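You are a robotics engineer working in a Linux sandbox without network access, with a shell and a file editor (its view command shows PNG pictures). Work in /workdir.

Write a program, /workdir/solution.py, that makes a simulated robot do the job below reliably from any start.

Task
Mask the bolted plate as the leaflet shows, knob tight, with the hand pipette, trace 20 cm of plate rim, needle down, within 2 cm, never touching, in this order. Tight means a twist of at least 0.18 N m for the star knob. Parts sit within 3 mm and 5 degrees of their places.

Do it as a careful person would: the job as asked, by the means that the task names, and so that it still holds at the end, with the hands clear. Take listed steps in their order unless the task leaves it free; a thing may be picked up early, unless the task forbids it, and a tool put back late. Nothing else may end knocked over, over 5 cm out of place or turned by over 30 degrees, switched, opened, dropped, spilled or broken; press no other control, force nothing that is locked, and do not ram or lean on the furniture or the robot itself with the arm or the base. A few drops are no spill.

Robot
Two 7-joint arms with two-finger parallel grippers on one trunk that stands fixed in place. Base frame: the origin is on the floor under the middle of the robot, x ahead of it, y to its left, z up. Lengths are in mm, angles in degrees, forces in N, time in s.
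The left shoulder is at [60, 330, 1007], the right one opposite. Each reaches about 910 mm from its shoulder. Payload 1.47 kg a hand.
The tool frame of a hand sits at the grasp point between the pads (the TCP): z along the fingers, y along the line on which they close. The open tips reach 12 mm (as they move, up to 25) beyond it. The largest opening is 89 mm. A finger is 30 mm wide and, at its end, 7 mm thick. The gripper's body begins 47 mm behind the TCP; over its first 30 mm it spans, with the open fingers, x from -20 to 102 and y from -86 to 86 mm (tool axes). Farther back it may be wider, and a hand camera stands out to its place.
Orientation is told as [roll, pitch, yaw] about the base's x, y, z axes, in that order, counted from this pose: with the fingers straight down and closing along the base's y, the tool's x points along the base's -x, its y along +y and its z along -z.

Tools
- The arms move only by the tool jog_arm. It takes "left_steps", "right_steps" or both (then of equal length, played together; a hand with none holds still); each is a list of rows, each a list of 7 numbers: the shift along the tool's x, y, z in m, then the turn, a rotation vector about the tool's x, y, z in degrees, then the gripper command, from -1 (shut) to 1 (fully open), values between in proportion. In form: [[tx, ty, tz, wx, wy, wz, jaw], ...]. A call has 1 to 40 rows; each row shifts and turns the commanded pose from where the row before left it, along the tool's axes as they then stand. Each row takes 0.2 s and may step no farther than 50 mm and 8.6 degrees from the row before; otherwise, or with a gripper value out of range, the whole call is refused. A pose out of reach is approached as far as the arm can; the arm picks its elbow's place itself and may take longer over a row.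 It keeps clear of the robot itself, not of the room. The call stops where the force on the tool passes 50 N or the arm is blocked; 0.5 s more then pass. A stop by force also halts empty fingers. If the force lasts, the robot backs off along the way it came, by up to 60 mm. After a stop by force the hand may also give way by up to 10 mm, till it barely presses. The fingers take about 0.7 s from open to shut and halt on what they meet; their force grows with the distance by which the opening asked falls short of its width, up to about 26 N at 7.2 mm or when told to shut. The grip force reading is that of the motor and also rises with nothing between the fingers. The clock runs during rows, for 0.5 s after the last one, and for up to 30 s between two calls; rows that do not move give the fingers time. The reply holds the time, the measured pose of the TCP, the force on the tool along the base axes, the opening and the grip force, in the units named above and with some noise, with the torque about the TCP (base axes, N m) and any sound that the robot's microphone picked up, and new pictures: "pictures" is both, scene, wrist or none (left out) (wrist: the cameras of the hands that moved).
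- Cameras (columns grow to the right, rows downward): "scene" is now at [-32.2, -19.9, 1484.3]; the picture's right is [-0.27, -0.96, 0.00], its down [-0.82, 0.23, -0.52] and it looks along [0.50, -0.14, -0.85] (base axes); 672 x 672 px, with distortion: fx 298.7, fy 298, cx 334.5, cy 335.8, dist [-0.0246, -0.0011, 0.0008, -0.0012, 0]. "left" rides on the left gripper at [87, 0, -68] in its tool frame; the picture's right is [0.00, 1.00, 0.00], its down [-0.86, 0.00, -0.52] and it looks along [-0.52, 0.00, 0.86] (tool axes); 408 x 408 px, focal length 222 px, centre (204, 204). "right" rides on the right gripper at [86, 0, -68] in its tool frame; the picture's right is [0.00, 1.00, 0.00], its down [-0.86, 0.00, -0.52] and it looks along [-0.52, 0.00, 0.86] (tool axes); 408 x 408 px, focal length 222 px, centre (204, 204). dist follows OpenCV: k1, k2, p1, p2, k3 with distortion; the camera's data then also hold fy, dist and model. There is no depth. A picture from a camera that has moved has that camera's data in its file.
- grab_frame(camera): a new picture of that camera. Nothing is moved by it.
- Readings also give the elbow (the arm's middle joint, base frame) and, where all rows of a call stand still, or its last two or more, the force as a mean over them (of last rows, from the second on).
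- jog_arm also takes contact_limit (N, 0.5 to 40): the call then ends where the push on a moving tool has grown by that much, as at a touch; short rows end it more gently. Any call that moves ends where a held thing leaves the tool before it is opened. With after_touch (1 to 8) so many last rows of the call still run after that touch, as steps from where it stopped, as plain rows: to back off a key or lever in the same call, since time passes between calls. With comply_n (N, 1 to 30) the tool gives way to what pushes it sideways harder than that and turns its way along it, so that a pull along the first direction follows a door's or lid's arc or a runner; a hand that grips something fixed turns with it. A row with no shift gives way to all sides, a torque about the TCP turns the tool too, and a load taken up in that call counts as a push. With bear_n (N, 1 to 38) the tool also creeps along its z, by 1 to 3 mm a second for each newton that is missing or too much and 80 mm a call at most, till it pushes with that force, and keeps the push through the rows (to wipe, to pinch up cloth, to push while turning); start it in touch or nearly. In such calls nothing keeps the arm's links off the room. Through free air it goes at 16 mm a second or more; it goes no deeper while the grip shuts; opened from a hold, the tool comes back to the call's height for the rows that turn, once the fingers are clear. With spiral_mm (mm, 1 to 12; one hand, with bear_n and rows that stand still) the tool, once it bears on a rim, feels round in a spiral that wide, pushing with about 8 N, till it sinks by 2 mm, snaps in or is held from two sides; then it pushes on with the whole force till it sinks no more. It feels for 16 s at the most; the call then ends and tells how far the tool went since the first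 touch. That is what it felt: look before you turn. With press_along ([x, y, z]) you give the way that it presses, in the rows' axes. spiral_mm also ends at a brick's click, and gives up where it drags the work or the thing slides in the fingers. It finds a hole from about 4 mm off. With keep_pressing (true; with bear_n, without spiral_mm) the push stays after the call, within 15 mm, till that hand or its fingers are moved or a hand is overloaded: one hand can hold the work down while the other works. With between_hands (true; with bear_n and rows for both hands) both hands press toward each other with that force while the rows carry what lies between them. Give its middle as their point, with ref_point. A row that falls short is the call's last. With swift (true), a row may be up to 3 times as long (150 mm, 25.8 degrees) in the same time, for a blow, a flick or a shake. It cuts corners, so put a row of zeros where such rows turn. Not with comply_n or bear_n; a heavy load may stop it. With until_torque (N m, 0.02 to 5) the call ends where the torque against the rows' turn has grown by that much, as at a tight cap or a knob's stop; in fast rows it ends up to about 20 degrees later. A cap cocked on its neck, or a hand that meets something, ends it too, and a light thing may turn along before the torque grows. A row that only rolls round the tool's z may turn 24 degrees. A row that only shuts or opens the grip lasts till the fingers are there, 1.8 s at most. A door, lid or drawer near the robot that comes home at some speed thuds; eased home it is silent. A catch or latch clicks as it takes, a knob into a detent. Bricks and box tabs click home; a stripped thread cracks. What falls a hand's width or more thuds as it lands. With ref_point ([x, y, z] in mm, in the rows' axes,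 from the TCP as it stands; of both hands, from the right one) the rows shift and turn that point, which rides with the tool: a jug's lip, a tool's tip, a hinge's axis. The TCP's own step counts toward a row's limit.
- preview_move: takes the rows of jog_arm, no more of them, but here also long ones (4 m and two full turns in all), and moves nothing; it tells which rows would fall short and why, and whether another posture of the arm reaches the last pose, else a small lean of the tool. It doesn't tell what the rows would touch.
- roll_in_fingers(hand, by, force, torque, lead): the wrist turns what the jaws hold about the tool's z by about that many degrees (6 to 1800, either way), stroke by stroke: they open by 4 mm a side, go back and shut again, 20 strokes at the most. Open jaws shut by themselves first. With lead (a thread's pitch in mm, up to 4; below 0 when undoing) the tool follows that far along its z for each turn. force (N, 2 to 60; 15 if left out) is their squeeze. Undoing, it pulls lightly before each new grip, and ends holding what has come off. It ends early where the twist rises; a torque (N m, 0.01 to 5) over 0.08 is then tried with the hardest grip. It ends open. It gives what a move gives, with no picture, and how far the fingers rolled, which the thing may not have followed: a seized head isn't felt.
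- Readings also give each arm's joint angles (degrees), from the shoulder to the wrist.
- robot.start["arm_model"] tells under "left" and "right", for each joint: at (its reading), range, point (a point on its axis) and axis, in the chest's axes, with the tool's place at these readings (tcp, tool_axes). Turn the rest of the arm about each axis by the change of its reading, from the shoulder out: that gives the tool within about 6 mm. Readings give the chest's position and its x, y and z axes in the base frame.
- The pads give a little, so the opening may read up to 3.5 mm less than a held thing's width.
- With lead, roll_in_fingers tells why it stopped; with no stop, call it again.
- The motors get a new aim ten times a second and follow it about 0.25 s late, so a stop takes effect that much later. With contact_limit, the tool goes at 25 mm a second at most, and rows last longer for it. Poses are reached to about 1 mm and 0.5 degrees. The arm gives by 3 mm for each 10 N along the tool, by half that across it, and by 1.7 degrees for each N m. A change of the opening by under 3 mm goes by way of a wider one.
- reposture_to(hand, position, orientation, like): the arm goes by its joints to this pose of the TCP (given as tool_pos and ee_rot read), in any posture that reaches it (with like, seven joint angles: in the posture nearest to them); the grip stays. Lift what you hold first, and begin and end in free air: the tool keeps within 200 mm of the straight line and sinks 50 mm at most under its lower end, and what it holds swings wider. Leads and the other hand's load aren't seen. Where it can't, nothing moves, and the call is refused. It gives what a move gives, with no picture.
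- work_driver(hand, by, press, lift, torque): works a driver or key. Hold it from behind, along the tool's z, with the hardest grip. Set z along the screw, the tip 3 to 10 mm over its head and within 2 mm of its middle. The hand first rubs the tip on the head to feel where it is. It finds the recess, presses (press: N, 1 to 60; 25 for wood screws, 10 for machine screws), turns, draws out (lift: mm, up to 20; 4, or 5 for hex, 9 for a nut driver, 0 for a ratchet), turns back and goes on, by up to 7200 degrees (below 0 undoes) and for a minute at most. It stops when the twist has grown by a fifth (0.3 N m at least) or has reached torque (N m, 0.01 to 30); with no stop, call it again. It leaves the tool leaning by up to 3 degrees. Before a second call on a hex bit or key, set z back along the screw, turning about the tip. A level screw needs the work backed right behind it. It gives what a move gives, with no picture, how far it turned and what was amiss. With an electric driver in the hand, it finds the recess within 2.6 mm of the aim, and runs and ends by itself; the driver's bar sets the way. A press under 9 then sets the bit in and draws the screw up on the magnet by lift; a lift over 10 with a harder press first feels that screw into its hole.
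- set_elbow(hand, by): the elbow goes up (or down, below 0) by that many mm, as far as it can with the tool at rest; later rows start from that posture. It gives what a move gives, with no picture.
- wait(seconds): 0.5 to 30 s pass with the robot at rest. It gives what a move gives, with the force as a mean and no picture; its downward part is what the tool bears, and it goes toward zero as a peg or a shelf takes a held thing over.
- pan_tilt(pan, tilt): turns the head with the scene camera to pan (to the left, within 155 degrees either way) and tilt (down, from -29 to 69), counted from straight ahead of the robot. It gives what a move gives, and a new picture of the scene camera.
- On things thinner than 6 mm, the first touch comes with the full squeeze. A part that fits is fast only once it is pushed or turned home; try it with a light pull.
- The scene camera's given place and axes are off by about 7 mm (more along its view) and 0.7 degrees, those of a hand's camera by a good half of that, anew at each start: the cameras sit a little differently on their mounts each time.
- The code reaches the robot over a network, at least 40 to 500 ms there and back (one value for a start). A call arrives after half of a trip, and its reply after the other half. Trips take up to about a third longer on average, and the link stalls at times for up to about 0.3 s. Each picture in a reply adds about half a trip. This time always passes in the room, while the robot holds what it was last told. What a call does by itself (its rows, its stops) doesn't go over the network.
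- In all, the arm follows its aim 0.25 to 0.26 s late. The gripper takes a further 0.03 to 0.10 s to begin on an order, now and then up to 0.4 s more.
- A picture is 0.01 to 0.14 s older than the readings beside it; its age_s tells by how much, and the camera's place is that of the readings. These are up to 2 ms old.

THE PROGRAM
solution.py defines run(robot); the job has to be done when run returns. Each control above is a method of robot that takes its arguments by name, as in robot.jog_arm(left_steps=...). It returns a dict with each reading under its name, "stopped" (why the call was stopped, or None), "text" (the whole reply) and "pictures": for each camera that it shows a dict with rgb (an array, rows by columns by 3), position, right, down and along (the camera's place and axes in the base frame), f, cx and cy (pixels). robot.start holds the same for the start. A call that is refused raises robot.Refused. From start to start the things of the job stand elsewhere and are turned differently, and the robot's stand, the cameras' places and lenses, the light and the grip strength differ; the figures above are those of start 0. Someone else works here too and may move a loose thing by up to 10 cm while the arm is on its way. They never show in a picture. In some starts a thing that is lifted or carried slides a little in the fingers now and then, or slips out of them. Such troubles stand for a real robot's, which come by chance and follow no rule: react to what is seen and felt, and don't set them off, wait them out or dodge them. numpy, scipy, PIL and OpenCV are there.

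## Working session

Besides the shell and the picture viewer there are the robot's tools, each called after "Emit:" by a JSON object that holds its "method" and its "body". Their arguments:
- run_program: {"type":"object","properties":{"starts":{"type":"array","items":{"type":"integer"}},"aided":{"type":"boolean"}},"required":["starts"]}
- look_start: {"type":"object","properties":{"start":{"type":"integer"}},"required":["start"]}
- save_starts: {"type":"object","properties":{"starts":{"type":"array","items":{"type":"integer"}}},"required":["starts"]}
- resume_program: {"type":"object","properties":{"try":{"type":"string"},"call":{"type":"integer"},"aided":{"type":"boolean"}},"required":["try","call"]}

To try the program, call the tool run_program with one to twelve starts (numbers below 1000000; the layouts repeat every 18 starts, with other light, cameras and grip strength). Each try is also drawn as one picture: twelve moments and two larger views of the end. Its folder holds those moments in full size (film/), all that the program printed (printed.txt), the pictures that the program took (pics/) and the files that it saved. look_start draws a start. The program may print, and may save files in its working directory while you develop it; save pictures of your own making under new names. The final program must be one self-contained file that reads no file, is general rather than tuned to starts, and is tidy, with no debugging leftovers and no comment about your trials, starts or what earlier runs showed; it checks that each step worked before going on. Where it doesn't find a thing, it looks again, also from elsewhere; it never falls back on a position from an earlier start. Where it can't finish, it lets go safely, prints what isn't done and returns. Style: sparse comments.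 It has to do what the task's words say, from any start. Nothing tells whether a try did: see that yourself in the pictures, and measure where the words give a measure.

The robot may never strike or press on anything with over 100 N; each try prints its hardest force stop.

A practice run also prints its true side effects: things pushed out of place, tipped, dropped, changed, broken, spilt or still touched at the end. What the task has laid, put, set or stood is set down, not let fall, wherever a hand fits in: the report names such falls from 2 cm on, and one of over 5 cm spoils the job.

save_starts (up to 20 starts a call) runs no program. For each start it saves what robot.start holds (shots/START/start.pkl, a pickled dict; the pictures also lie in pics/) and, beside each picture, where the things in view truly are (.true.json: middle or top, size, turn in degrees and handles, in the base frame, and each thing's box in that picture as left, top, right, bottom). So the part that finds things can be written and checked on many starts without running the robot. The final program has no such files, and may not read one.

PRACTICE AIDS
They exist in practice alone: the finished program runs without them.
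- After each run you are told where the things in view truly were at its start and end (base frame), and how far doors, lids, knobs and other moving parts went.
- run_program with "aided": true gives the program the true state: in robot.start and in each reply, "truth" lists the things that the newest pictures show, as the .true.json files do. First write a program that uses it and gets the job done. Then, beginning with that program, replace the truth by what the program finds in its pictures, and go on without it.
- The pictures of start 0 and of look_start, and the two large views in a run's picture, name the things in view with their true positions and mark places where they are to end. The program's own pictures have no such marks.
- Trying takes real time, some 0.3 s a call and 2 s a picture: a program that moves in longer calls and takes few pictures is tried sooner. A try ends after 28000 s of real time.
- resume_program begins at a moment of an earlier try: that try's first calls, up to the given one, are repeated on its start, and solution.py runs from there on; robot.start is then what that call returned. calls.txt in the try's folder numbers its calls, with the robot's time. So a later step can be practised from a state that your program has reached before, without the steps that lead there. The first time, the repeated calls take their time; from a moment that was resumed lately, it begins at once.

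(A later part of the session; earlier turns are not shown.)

Emit:
{"method": "run_program", "body": {"starts": [516,517,518,519,520,521,528,530,532,525,526,533]}}

```text
start 516: the program ran to its end; ended at 699 s after 309 calls; force stops 0; side effects: none; picture: runs/033_start516/film.png
truly, at the start (base frame, mm): masking disc middle [512.0, 129.0, 751.0], turned -91.0 degrees; star knob middle [270.0, -530.0, 752.0], turned -84.0 degrees; masking bung middle [244.0, 288.0, 762.0], turned -85.0 degrees; masking bung middle [248.0, 240.0, 762.0], turned -85.0 degrees; masking bung middle [252.0, 192.0, 762.0], turned -85.0 degrees; masking bung middle [292.0, 292.0, 762.0], turned -85.0 degrees; masking bung middle [296.0, 244.0, 762.0], turned -85.0 degrees; masking bung middle [300.0, 196.0, 762.0], turned -85.0 degrees; masking bung middle [340.0, 296.0, 762.0], turned -85.0 degrees; masking bung middle [344.0, 248.0, 762.0], turned -85.0 degrees; masking bung middle [348.0, 200.0, 762.0], turned -85.0 degrees; hand pipette middle [440.0, -471.0, 757.0], turned -72.0 degrees; bolted seat plate middle [413.0, -150.0, 791.0], turned -90.0 degrees; plug rack middle [296.0, 244.0, 748.0], turned -85.0 degrees
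truly, at the end (base frame, mm): masking disc middle [415.0, -151.0, 784.0], turned -170.0 degrees; star knob middle [415.0, -150.0, 807.0], turned -61.0 degrees; masking bung middle [490.0, -54.0, 790.0], turned -176.0 degrees; masking bung middle [524.0, -150.0, 790.0], turned -174.0 degrees; masking bung middle [515.0, -98.0, 790.0], turned -176.0 degrees; masking bung middle [490.0, -246.0, 790.0], turned -173.0 degrees; masking bung middle [515.0, -202.0, 790.0], turned 173.0 degrees; masking bung middle [541.0, -53.0, 810.0], turned -91.0 degrees; masking bung middle [427.0, -331.0, 812.0], turned -146.0 degrees; masking bung middle [427.0, 31.0, 812.0], turned -116.0 degrees; masking bung middle [541.0, -247.0, 810.0], turned -165.0 degrees; hand pipette middle [440.0, -469.0, 757.0], turned -71.0 degrees; bolted seat plate middle [413.0, -150.0, 791.0], turned -90.0 degrees

start 517: the program ran to its end; ended at 682 s after 292 calls; force stops 0; side effects: none; picture: runs/033_start517/film.png
truly, at the start (base frame, mm): masking disc middle [548.0, 166.0, 751.0], turned -116.0 degrees; star knob middle [249.0, -452.0, 752.0], turned -54.0 degrees; masking bung middle [258.0, 283.0, 762.0], turned -76.0 degrees; masking bung middle [269.0, 237.0, 762.0], turned -76.0 degrees; masking bung middle [280.0, 190.0, 762.0], turned -76.0 degrees; masking bung middle [305.0, 295.0, 762.0], turned -76.0 degrees; masking bung middle [316.0, 248.0, 762.0], turned -76.0 degrees; masking bung middle [327.0, 201.0, 762.0], turned -76.0 degrees; masking bung middle [351.0, 306.0, 762.0], turned -76.0 degrees; masking bung middle [362.0, 259.0, 762.0], turned -76.0 degrees; masking bung middle [374.0, 213.0, 762.0], turned -76.0 degrees; hand pipette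 middle [448.0, -443.0, 757.0], turned -59.0 degrees; bolted seat plate middle [413.0, -150.0, 791.0], turned -90.0 degrees; plug rack middle [316.0, 248.0, 748.0], turned -76.0 degrees; leaflet middle [705.0, -176.0, 873.0], turned -80.0 degrees
truly, at the end (base frame, mm): masking disc middle [415.0, -151.0, 784.0], turned -132.0 degrees; star knob middle [415.0, -150.0, 807.0], turned -60.0 degrees; masking bung middle [490.0, -54.0, 790.0], turned -89.0 degrees; masking bung middle [524.0, -150.0, 790.0], turned -164.0 degrees; masking bung middle [515.0, -98.0, 790.0], turned -134.0 degrees; masking bung middle [490.0, -246.0, 790.0], turned -136.0 degrees; masking bung middle [515.0, -202.0, 790.0], turned -121.0 degrees; masking bung middle [541.0, -53.0, 810.0], turned -83.0 degrees; masking bung middle [427.0, -331.0, 812.0], turned -139.0 degrees; masking bung middle [427.0, 31.0, 812.0], turned -91.0 degrees; masking bung middle [541.0, -247.0, 810.0], turned -173.0 degrees; hand pipette middle [448.0, -442.0, 757.0], turned -59.0 degrees; bolted seat plate middle [413.0, -150.0, 791.0], turned -90.0 degrees

start 518: the program ran to its end; ended at 668 s after 288 calls; force stops 0; side effects: none; picture: runs/033_start518/film.png
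truly, at the start (base frame, mm): masking disc middle [507.0, 192.0, 751.0], turned -85.0 degrees; star knob middle [418.0, -589.0, 752.0], turned -117.0 degrees; masking bung middle [284.0, 254.0, 762.0], turned -95.0 degrees; masking bung middle [279.0, 206.0, 762.0], turned -95.0 degrees; masking bung middle [275.0, 158.0, 762.0], turned -95.0 degrees; masking bung middle [332.0, 250.0, 762.0], turned -95.0 degrees; masking bung middle [327.0, 202.0, 762.0], turned -95.0 degrees; masking bung middle [323.0, 154.0, 762.0], turned -95.0 degrees; masking bung middle [379.0, 245.0, 762.0], turned -95.0 degrees; masking bung middle [375.0, 197.0, 762.0], turned -95.0 degrees; masking bung middle [371.0, 150.0, 762.0], turned -95.0 degrees; hand pipette middle [338.0, -466.0, 757.0], turned -97.0 degrees; bolted seat plate middle [413.0, -150.0, 791.0], turned -90.0 degrees; plug rack middle [327.0, 202.0, 748.0], turned -95.0 degrees
truly, at the end (base frame, mm): masking disc middle [415.0, -149.0, 784.0], turned -101.0 degrees; star knob middle [415.0, -150.0, 807.0], turned -121.0 degrees; masking bung middle [490.0, -54.0, 790.0], turned -123.0 degrees; masking bung middle [524.0, -150.0, 790.0], turned -168.0 degrees; masking bung middle [515.0, -202.0, 790.0], turned -169.0 degrees; masking bung middle [490.0, -246.0, 790.0], turned -141.0 degrees; masking bung middle [515.0, -98.0, 790.0], turned 174.0 degrees; masking bung middle [427.0, 31.0, 812.0], turned -111.0 degrees; masking bung middle [427.0, -331.0, 812.0], turned -157.0 degrees; masking bung middle [541.0, -53.0, 810.0], turned -118.0 degrees; masking bung middle [541.0, -247.0, 810.0], turned 140.0 degrees; hand pipette middle [339.0, -463.0, 757.0], turned -97.0 degrees; bolted seat plate middle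 [413.0, -150.0, 791.0], turned -90.0 degrees

start 519: the program ran to its end; ended at 694 s after 228 calls; force stops 0; side effects: none; picture: runs/033_start519/film.png
truly, at the start (base frame, mm): masking disc middle [564.0, 171.0, 751.0], turned -118.0 degrees; star knob middle [394.0, -583.0, 752.0], turned -64.0 degrees; masking bung middle [254.0, 272.0, 762.0], turned -95.0 degrees; masking bung middle [249.0, 224.0, 762.0], turned -95.0 degrees; masking bung middle [245.0, 176.0, 762.0], turned -95.0 degrees; masking bung middle [301.0, 268.0, 762.0], turned -95.0 degrees; masking bung middle [297.0, 220.0, 762.0], turned -95.0 degrees; masking bung middle [293.0, 172.0, 762.0], turned -95.0 degrees; masking bung middle [349.0, 264.0, 762.0], turned -95.0 degrees; masking bung middle [345.0, 216.0, 762.0], turned -95.0 degrees; masking bung middle [341.0, 168.0, 762.0], turned -95.0 degrees; hand pipette middle [378.0, -461.0, 757.0], turned -118.0 degrees; bolted seat plate middle [413.0, -150.0, 791.0], turned -90.0 degrees; plug rack middle [297.0, 220.0, 748.0], turned -95.0 degrees; leaflet middle [661.0, -175.0, 873.0], turned -88.0 degrees
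truly, at the end (base frame, mm): masking disc middle [416.0, -150.0, 784.0], turned -134.0 degrees; star knob middle [415.0, -150.0, 807.0], turned -56.0 degrees; masking bung middle [490.0, -54.0, 790.0], turned -166.0 degrees; masking bung middle [524.0, -150.0, 790.0], turned -164.0 degrees; masking bung middle [515.0, -98.0, 790.0], turned -171.0 degrees; masking bung middle [451.0, 92.0, 750.0], turned -131.0 degrees; masking bung middle [515.0, -202.0, 790.0], turned -171.0 degrees; masking bung middle [294.0, 172.0, 762.0], turned -95.0 degrees; masking bung middle [350.0, 264.0, 762.0], turned -95.0 degrees; masking bung middle [346.0, 216.0, 762.0], turned -95.0 degrees; masking bung middle [342.0, 169.0, 762.0], turned -95.0 degrees; hand pipette middle [378.0, -461.0, 757.0], turned -118.0 degrees; bolted seat plate middle [413.0, -150.0, 791.0], turned -90.0 degrees
Trying again: the red bung slipped out of the fingers.
Trying again: the red bung could not be picked up again.
Trying again: the red bung could not be picked up again.
Trying again: the red bung could not be picked up again.
Trying again: the red bung could not be picked up again.
Stopped: the red bung could not be picked up again. Not done: click a red bung into ring 5, click a green bung into ring 6, click a green bung into ring 7, click a green bung into ring 8, click a green bung into ring 9, trace the rim, put the pipette back.

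start 520: the program ran to its end; ended at 802 s after 322 calls; force stops 0; side effects: none; picture: runs/033_start520/film.png
truly, at the start (base frame, mm): masking disc middle [533.0, 208.0, 751.0], turned -113.0 degrees; star knob middle [274.0, -557.0, 752.0], turned -96.0 degrees; masking bung middle [250.0, 207.0, 762.0], turned -75.0 degrees; masking bung middle [263.0, 160.0, 762.0], turned -75.0 degrees; masking bung middle [275.0, 114.0, 762.0], turned -75.0 degrees; masking bung middle [297.0, 219.0, 762.0], turned -75.0 degrees; masking bung middle [309.0, 172.0, 762.0], turned -75.0 degrees; masking bung middle [321.0, 126.0, 762.0], turned -75.0 degrees; masking bung middle [343.0, 231.0, 762.0], turned -75.0 degrees; masking bung middle [355.0, 185.0, 762.0], turned -75.0 degrees; masking bung middle [368.0, 138.0, 762.0], turned -75.0 degrees; hand pipette middle [328.0, -476.0, 757.0], turned -82.0 degrees; bolted seat plate middle [413.0, -150.0, 791.0], turned -90.0 degrees; plug rack middle [309.0, 172.0, 748.0], turned -75.0 degrees; leaflet middle [727.0, -164.0, 873.0], turned -95.0 degrees
truly, at the end (base frame, mm): masking disc middle [415.0, -150.0, 784.0], turned -126.0 degrees; star knob middle [415.0, -150.0, 807.0], turned 3.0 degrees; masking bung middle [515.0, -202.0, 790.0], turned -134.0 degrees; masking bung middle [524.0, -150.0, 790.0], turned -144.0 degrees; masking bung middle [490.0, -246.0, 790.0], turned 167.0 degrees; masking bung middle [515.0, -98.0, 790.0], turned -149.0 degrees; masking bung middle [490.0, -54.0, 790.0], turned -88.0 degrees; masking bung middle [541.0, -247.0, 810.0], turned 149.0 degrees; masking bung middle [427.0, -331.0, 812.0], turned -151.0 degrees; masking bung middle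 [541.0, -53.0, 810.0], turned -109.0 degrees; masking bung middle [427.0, 31.0, 812.0], turned -105.0 degrees; hand pipette middle [326.0, -475.0, 757.0], turned -81.0 degrees; bolted seat plate middle [413.0, -150.0, 791.0], turned -90.0 degrees
Trying again: the knob slipped out of the fingers.

start 521: the program ran to its end; ended at 636 s after 279 calls; force stops 0; side effects: none; picture: runs/033_start521/film.png
truly, at the start (base frame, mm): masking disc middle [566.0, 227.0, 751.0], turned -107.0 degrees; star knob middle [341.0, -606.0, 752.0], turned -126.0 degrees; masking bung middle [256.0, 234.0, 762.0], turned -76.0 degrees; masking bung middle [268.0, 188.0, 762.0], turned -76.0 degrees; masking bung middle [280.0, 141.0, 762.0], turned -76.0 degrees; masking bung middle [303.0, 246.0, 762.0], turned -76.0 degrees; masking bung middle [314.0, 200.0, 762.0], turned -76.0 degrees; masking bung middle [326.0, 153.0, 762.0], turned -76.0 degrees; masking bung middle [349.0, 258.0, 762.0], turned -76.0 degrees; masking bung middle [361.0, 212.0, 762.0], turned -76.0 degrees; masking bung middle [373.0, 165.0, 762.0], turned -76.0 degrees; hand pipette middle [476.0, -444.0, 757.0], turned -101.0 degrees; bolted seat plate middle [413.0, -150.0, 791.0], turned -90.0 degrees; plug rack middle [314.0, 200.0, 748.0], turned -76.0 degrees; leaflet middle [693.0, -146.0, 873.0], turned -108.0 degrees
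truly, at the end (base frame, mm): masking disc middle [415.0, -151.0, 784.0], turned -122.0 degrees; star knob middle [415.0, -150.0, 807.0], turned -118.0 degrees; masking bung middle [515.0, -202.0, 790.0], turned -148.0 degrees; masking bung middle [524.0, -150.0, 790.0], turned -162.0 degrees; masking bung middle [515.0, -98.0, 790.0], turned -134.0 degrees; masking bung middle [490.0, -246.0, 790.0], turned -134.0 degrees; masking bung middle [490.0, -54.0, 790.0], turned 178.0 degrees; masking bung middle [427.0, 31.0, 812.0], turned -89.0 degrees; masking bung middle [427.0, -331.0, 812.0], turned -107.0 degrees; masking bung middle [541.0, -53.0, 810.0], turned -110.0 degrees; masking bung middle [541.0, -247.0, 810.0], turned -131.0 degrees; hand pipette middle [477.0, -445.0, 757.0], turned -101.0 degrees; bolted seat plate middle [413.0, -150.0, 791.0], turned -90.0 degrees

start 528: the program ran to its end; ended at 682 s after 302 calls; force stops 0; side effects: none; picture: runs/033_start528/film.png
truly, at the start (base frame, mm): masking disc middle [489.0, 162.0, 751.0], turned -102.0 degrees; star knob middle [245.0, -436.0, 752.0], turned -70.0 degrees; masking bung middle [251.0, 233.0, 762.0], turned -88.0 degrees; masking bung middle [253.0, 185.0, 762.0], turned -88.0 degrees; masking bung middle [254.0, 137.0, 762.0], turned -88.0 degrees; masking bung middle [299.0, 235.0, 762.0], turned -88.0 degrees; masking bung middle [300.0, 187.0, 762.0], turned -88.0 degrees; masking bung middle [302.0, 139.0, 762.0], turned -88.0 degrees; masking bung middle [347.0, 237.0, 762.0], turned -88.0 degrees; masking bung middle [348.0, 189.0, 762.0], turned -88.0 degrees; masking bung middle [350.0, 141.0, 762.0], turned -88.0 degrees; hand pipette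 middle [469.0, -443.0, 757.0], turned -114.0 degrees; bolted seat plate middle [413.0, -150.0, 791.0], turned -90.0 degrees; plug rack middle [300.0, 187.0, 748.0], turned -88.0 degrees; leaflet middle [725.0, -33.0, 873.0], turned -100.0 degrees
truly, at the end (base frame, mm): masking disc middle [415.0, -149.0, 784.0], turned -146.0 degrees; star knob middle [415.0, -150.0, 807.0], turned -117.0 degrees; masking bung middle [524.0, -150.0, 790.0], turned -177.0 degrees; masking bung middle [515.0, -98.0, 790.0], turned -146.0 degrees; masking bung middle [515.0, -202.0, 790.0], turned -160.0 degrees; masking bung middle [490.0, -246.0, 790.0], turned -175.0 degrees; masking bung middle [490.0, -54.0, 790.0], turned -86.0 degrees; masking bung middle [541.0, -247.0, 810.0], turned 153.0 degrees; masking bung middle [427.0, -331.0, 812.0], turned -119.0 degrees; masking bung middle [541.0, -53.0, 810.0], turned -107.0 degrees; masking bung middle [427.0, 31.0, 812.0], turned -119.0 degrees; hand pipette middle [470.0, -442.0, 757.0], turned -114.0 degrees; bolted seat plate middle [413.0, -150.0, 791.0], turned -90.0 degrees

start 530: the program ran to its end; ended at 699 s after 295 calls; force stops 0; side effects: none; picture: runs/033_start530/film.png
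truly, at the start (base frame, mm): masking disc middle [538.0, 194.0, 751.0], turned -92.0 degrees; star knob middle [278.0, -440.0, 752.0], turned -89.0 degrees; masking bung middle [257.0, 253.0, 762.0], turned -96.0 degrees; masking bung middle [253.0, 206.0, 762.0], turned -96.0 degrees; masking bung middle [248.0, 158.0, 762.0], turned -96.0 degrees; masking bung middle [305.0, 249.0, 762.0], turned -96.0 degrees; masking bung middle [300.0, 201.0, 762.0], turned -96.0 degrees; masking bung middle [296.0, 153.0, 762.0], turned -96.0 degrees; masking bung middle [353.0, 244.0, 762.0], turned -96.0 degrees; masking bung middle [348.0, 196.0, 762.0], turned -96.0 degrees; masking bung middle [343.0, 148.0, 762.0], turned -96.0 degrees; hand pipette middle [473.0, -489.0, 757.0], turned -91.0 degrees; bolted seat plate middle [413.0, -150.0, 791.0], turned -90.0 degrees; plug rack middle [300.0, 201.0, 748.0], turned -96.0 degrees
truly, at the end (base frame, mm): masking disc middle [415.0, -150.0, 784.0], turned -107.0 degrees; star knob middle [415.0, -150.0, 807.0], turned -178.0 degrees; masking bung middle [515.0, -202.0, 790.0], turned -151.0 degrees; masking bung middle [524.0, -150.0, 790.0], turned -169.0 degrees; masking bung middle [490.0, -54.0, 790.0], turned 172.0 degrees; masking bung middle [490.0, -246.0, 790.0], turned -140.0 degrees; masking bung middle [515.0, -98.0, 790.0], turned -107.0 degrees; masking bung middle [541.0, -247.0, 810.0], turned 162.0 degrees; masking bung middle [427.0, -331.0, 812.0], turned -143.0 degrees; masking bung middle [541.0, -53.0, 810.0], turned -130.0 degrees; masking bung middle [427.0, 31.0, 812.0], turned -143.0 degrees; hand pipette middle [473.0, -488.0, 757.0], turned -91.0 degrees; bolted seat plate middle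 [413.0, -150.0, 791.0], turned -90.0 degrees

start 532: the program ran to its end; ended at 689 s after 296 calls; force stops 0; side effects: none; picture: runs/033_start532/film.png
truly, at the start (base frame, mm): masking disc middle [516.0, 213.0, 751.0], turned -100.0 degrees; star knob middle [383.0, -547.0, 752.0], turned -103.0 degrees; masking bung middle [283.0, 300.0, 762.0], turned -101.0 degrees; masking bung middle [274.0, 252.0, 762.0], turned -101.0 degrees; masking bung middle [266.0, 205.0, 762.0], turned -101.0 degrees; masking bung middle [330.0, 291.0, 762.0], turned -101.0 degrees; masking bung middle [322.0, 244.0, 762.0], turned -101.0 degrees; masking bung middle [313.0, 196.0, 762.0], turned -101.0 degrees; masking bung middle [378.0, 282.0, 762.0], turned -101.0 degrees; masking bung middle [369.0, 235.0, 762.0], turned -101.0 degrees; masking bung middle [360.0, 188.0, 762.0], turned -101.0 degrees; hand pipette middle [340.0, -478.0, 757.0], turned -97.0 degrees; bolted seat plate middle [413.0, -150.0, 791.0], turned -90.0 degrees; plug rack middle [322.0, 244.0, 748.0], turned -101.0 degrees; leaflet middle [746.0, -127.0, 873.0], turned -94.0 degrees
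truly, at the end (base frame, mm): masking disc middle [415.0, -151.0, 784.0], turned -115.0 degrees; star knob middle [415.0, -150.0, 807.0], turned -58.0 degrees; masking bung middle [490.0, -246.0, 790.0], turned -130.0 degrees; masking bung middle [515.0, -98.0, 790.0], turned 169.0 degrees; masking bung middle [524.0, -150.0, 790.0], turned -175.0 degrees; masking bung middle [490.0, -54.0, 790.0], turned -83.0 degrees; masking bung middle [515.0, -202.0, 790.0], turned -158.0 degrees; masking bung middle [541.0, -53.0, 810.0], turned -57.0 degrees; masking bung middle [427.0, -331.0, 812.0], turned -133.0 degrees; masking bung middle [427.0, 31.0, 812.0], turned -100.0 degrees; masking bung middle [541.0, -247.0, 810.0], turned -80.0 degrees; hand pipette middle [336.0, -478.0, 757.0], turned -97.0 degrees; bolted seat plate middle [413.0, -150.0, 791.0], turned -90.0 degrees

start 525: the program ran to its end; ended at 646 s after 282 calls; force stops 0; side effects: none; picture: runs/033_start525/film.png
truly, at the start (base frame, mm): masking disc middle [702.0, 202.0, 751.0], turned -93.0 degrees; star knob middle [471.0, -553.0, 752.0], turned -120.0 degrees; masking bung middle [423.0, 269.0, 762.0], turned -98.0 degrees; masking bung middle [416.0, 222.0, 762.0], turned -98.0 degrees; masking bung middle [409.0, 174.0, 762.0], turned -98.0 degrees; masking bung middle [470.0, 262.0, 762.0], turned -98.0 degrees; masking bung middle [463.0, 215.0, 762.0], turned -98.0 degrees; masking bung middle [457.0, 167.0, 762.0], turned -98.0 degrees; masking bung middle [518.0, 256.0, 762.0], turned -98.0 degrees; masking bung middle [511.0, 208.0, 762.0], turned -98.0 degrees; masking bung middle [504.0, 161.0, 762.0], turned -98.0 degrees; hand pipette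 middle [658.0, -402.0, 757.0], turned -78.0 degrees; bolted seat plate middle [563.0, -100.0, 791.0], turned -90.0 degrees; plug rack middle [463.0, 215.0, 748.0], turned -98.0 degrees
truly, at the end (base frame, mm): masking disc middle [565.0, -101.0, 784.0], turned -92.0 degrees; star knob middle [565.0, -100.0, 807.0], turned -117.0 degrees; masking bung middle [640.0, -4.0, 790.0], turned -80.0 degrees; masking bung middle [665.0, -48.0, 790.0], turned 171.0 degrees; masking bung middle [674.0, -100.0, 790.0], turned 171.0 degrees; masking bung middle [640.0, -196.0, 790.0], turned -128.0 degrees; masking bung middle [665.0, -152.0, 790.0], turned -177.0 degrees; masking bung middle [577.0, 81.0, 812.0], turned -66.0 degrees; masking bung middle [691.0, -197.0, 810.0], turned -114.0 degrees; masking bung middle [691.0, -3.0, 810.0], turned -25.0 degrees; masking bung middle [577.0, -281.0, 812.0], turned 159.0 degrees; hand pipette middle [659.0, -405.0, 757.0], turned -78.0 degrees; bolted seat plate middle [563.0, -100.0, 791.0], turned -90.0 degrees

start 526: the program ran to its end; ended at 688 s after 318 calls; force stops 0; side effects: none; picture: runs/033_start526/film.png
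truly, at the start (base frame, mm): masking disc middle [615.0, 48.0, 751.0], turned -74.0 degrees; star knob middle [330.0, -646.0, 752.0], turned -99.0 degrees; masking bung middle [329.0, 76.0, 762.0], turned -102.0 degrees; masking bung middle [319.0, 29.0, 762.0], turned -102.0 degrees; masking bung middle [309.0, -18.0, 762.0], turned -102.0 degrees; masking bung middle [376.0, 66.0, 762.0], turned -102.0 degrees; masking bung middle [366.0, 19.0, 762.0], turned -102.0 degrees; masking bung middle [356.0, -28.0, 762.0], turned -102.0 degrees; masking bung middle [423.0, 55.0, 762.0], turned -102.0 degrees; masking bung middle [413.0, 9.0, 762.0], turned -102.0 degrees; masking bung middle [402.0, -38.0, 762.0], turned -102.0 degrees; hand pipette middle [555.0, -652.0, 757.0], turned -72.0 degrees; bolted seat plate middle [463.0, -300.0, 791.0], turned -90.0 degrees; plug rack middle [366.0, 19.0, 748.0], turned -102.0 degrees; leaflet middle [738.0, -329.0, 873.0], turned -110.0 degrees
truly, at the end (base frame, mm): masking disc middle [465.0, -300.0, 784.0], turned -106.0 degrees; star knob middle [465.0, -300.0, 807.0], turned -55.0 degrees; masking bung middle [574.0, -300.0, 790.0], turned -161.0 degrees; masking bung middle [565.0, -248.0, 790.0], turned -179.0 degrees; masking bung middle [565.0, -352.0, 790.0], turned -144.0 degrees; masking bung middle [540.0, -204.0, 790.0], turned -132.0 degrees; masking bung middle [540.0, -396.0, 790.0], turned -175.0 degrees; masking bung middle [477.0, -119.0, 812.0], turned 152.0 degrees; masking bung middle [591.0, -203.0, 810.0], turned -93.0 degrees; masking bung middle [591.0, -397.0, 810.0], turned 179.0 degrees; masking bung middle [477.0, -481.0, 812.0], turned 125.0 degrees; hand pipette middle [556.0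, -652.0, 757.0], turned -72.0 degrees; bolted seat plate middle [463.0, -300.0, 791.0], turned -90.0 degrees

start 533: the program ran to its end; ended at 679 s after 283 calls; force stops 0; side effects: none; picture: runs/033_start533/film.png
truly, at the start (base frame, mm): masking disc middle [617.0, 208.0, 751.0], turned -90.0 degrees; star knob middle [420.0, -554.0, 752.0], turned -65.0 degrees; masking bung middle [281.0, 272.0, 762.0], turned -109.0 degrees; masking bung middle [265.0, 226.0, 762.0], turned -109.0 degrees; masking bung middle [250.0, 181.0, 762.0], turned -109.0 degrees; masking bung middle [326.0, 256.0, 762.0], turned -109.0 degrees; masking bung middle [311.0, 211.0, 762.0], turned -109.0 degrees; masking bung middle [295.0, 165.0, 762.0], turned -109.0 degrees; masking bung middle [372.0, 241.0, 762.0], turned -109.0 degrees; masking bung middle [356.0, 196.0, 762.0], turned -109.0 degrees; masking bung middle [341.0, 150.0, 762.0], turned -109.0 degrees; hand pipette middle [461.0, -434.0, 757.0], turned -57.0 degrees; bolted seat plate middle [413.0, -150.0, 791.0], turned -90.0 degrees; plug rack middle [311.0, 211.0, 748.0], turned -109.0 degrees; leaflet middle [756.0, -115.0, 873.0], turned -89.0 degrees
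truly, at the end (base frame, mm): masking disc middle [416.0, -150.0, 784.0], turned -104.0 degrees; star knob middle [415.0, -150.0, 807.0], turned -58.0 degrees; masking bung middle [490.0, -54.0, 790.0], turned 174.0 degrees; masking bung middle [524.0, -150.0, 790.0], turned 176.0 degrees; masking bung middle [515.0, -98.0, 790.0], turned -122.0 degrees; masking bung middle [490.0, -246.0, 790.0], turned 178.0 degrees; masking bung middle [515.0, -202.0, 790.0], turned -166.0 degrees; masking bung middle [541.0, -247.0, 810.0], turned -132.0 degrees; masking bung middle [427.0, -331.0, 812.0], turned 180.0 degrees; masking bung middle [541.0, -53.0, 810.0], turned -129.0 degrees; masking bung middle [427.0, 31.0, 812.0], turned -143.0 degrees; hand pipette middle [461.0, -433.0, 757.0], turned -57.0 degrees; bolted seat plate middle [413.0, -150.0, 791.0], turned -90.0 degrees
```

```bash
cd /workdir; ls; cmp solution.py dev/final_033.py && echo same; wc -l src/*.py; ls runs | tail -15; cat runs/033_start519/printed.txt; ls runs/033_start519/pics | tail -50
```

```text
dev
pics
runs
shots
solution.py
src
start0
same
  109 src/a_geometry.py
  219 src/b_models.py
  255 src/c_vision.py
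  206 src/d_arm.py
  163 src/e_bench.py
  614 src/f_job.py
 1566 total
032_start26
032_start409
032_start42
033_start516
033_start517
033_start518
033_start519
033_start520
033_start521
033_start525
033_start526
033_start528
033_start530
033_start532
033_start533
Trying again: the red bung slipped out of the fingers.
Trying again: the red bung could not be picked up again.
Trying again: the red bung could not be picked up again.
Trying again: the red bung could not be picked up again.
Trying again: the red bung could not be picked up again.
Stopped: the red bung could not be picked up again. Not done: click a red bung into ring 5, click a green bung into ring 6, click a green bung into ring 7, click a green bung into ring 8, click a green bung into ring 9, trace the rim, put the pipette back.
209_right.json
209_right.png
211_right.json
211_right.png
213_right.json
213_right.png
216_right.json
216_right.png
218_right.json
218_right.png
220_right.json
220_right.png
222_right.json
222_right.png
225_right.json
225_right.png
227_right.json
227_right.png
229_right.json
229_right.png
231_right.json
231_right.png
233_right.json
233_right.png
235_right.json
235_right.png
238_right.json
238_right.png
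240_right.json
240_right.png
242_right.json
242_right.png
244_right.json
244_right.png
246_right.json
246_right.png
248_right.json
248_right.png
251_right.json
251_right.png
253_right.json
253_right.png
255_right.json
255_right.png
257_right.json
257_right.png
259_right.json
259_right.png
261_right.json
261_right.png
```

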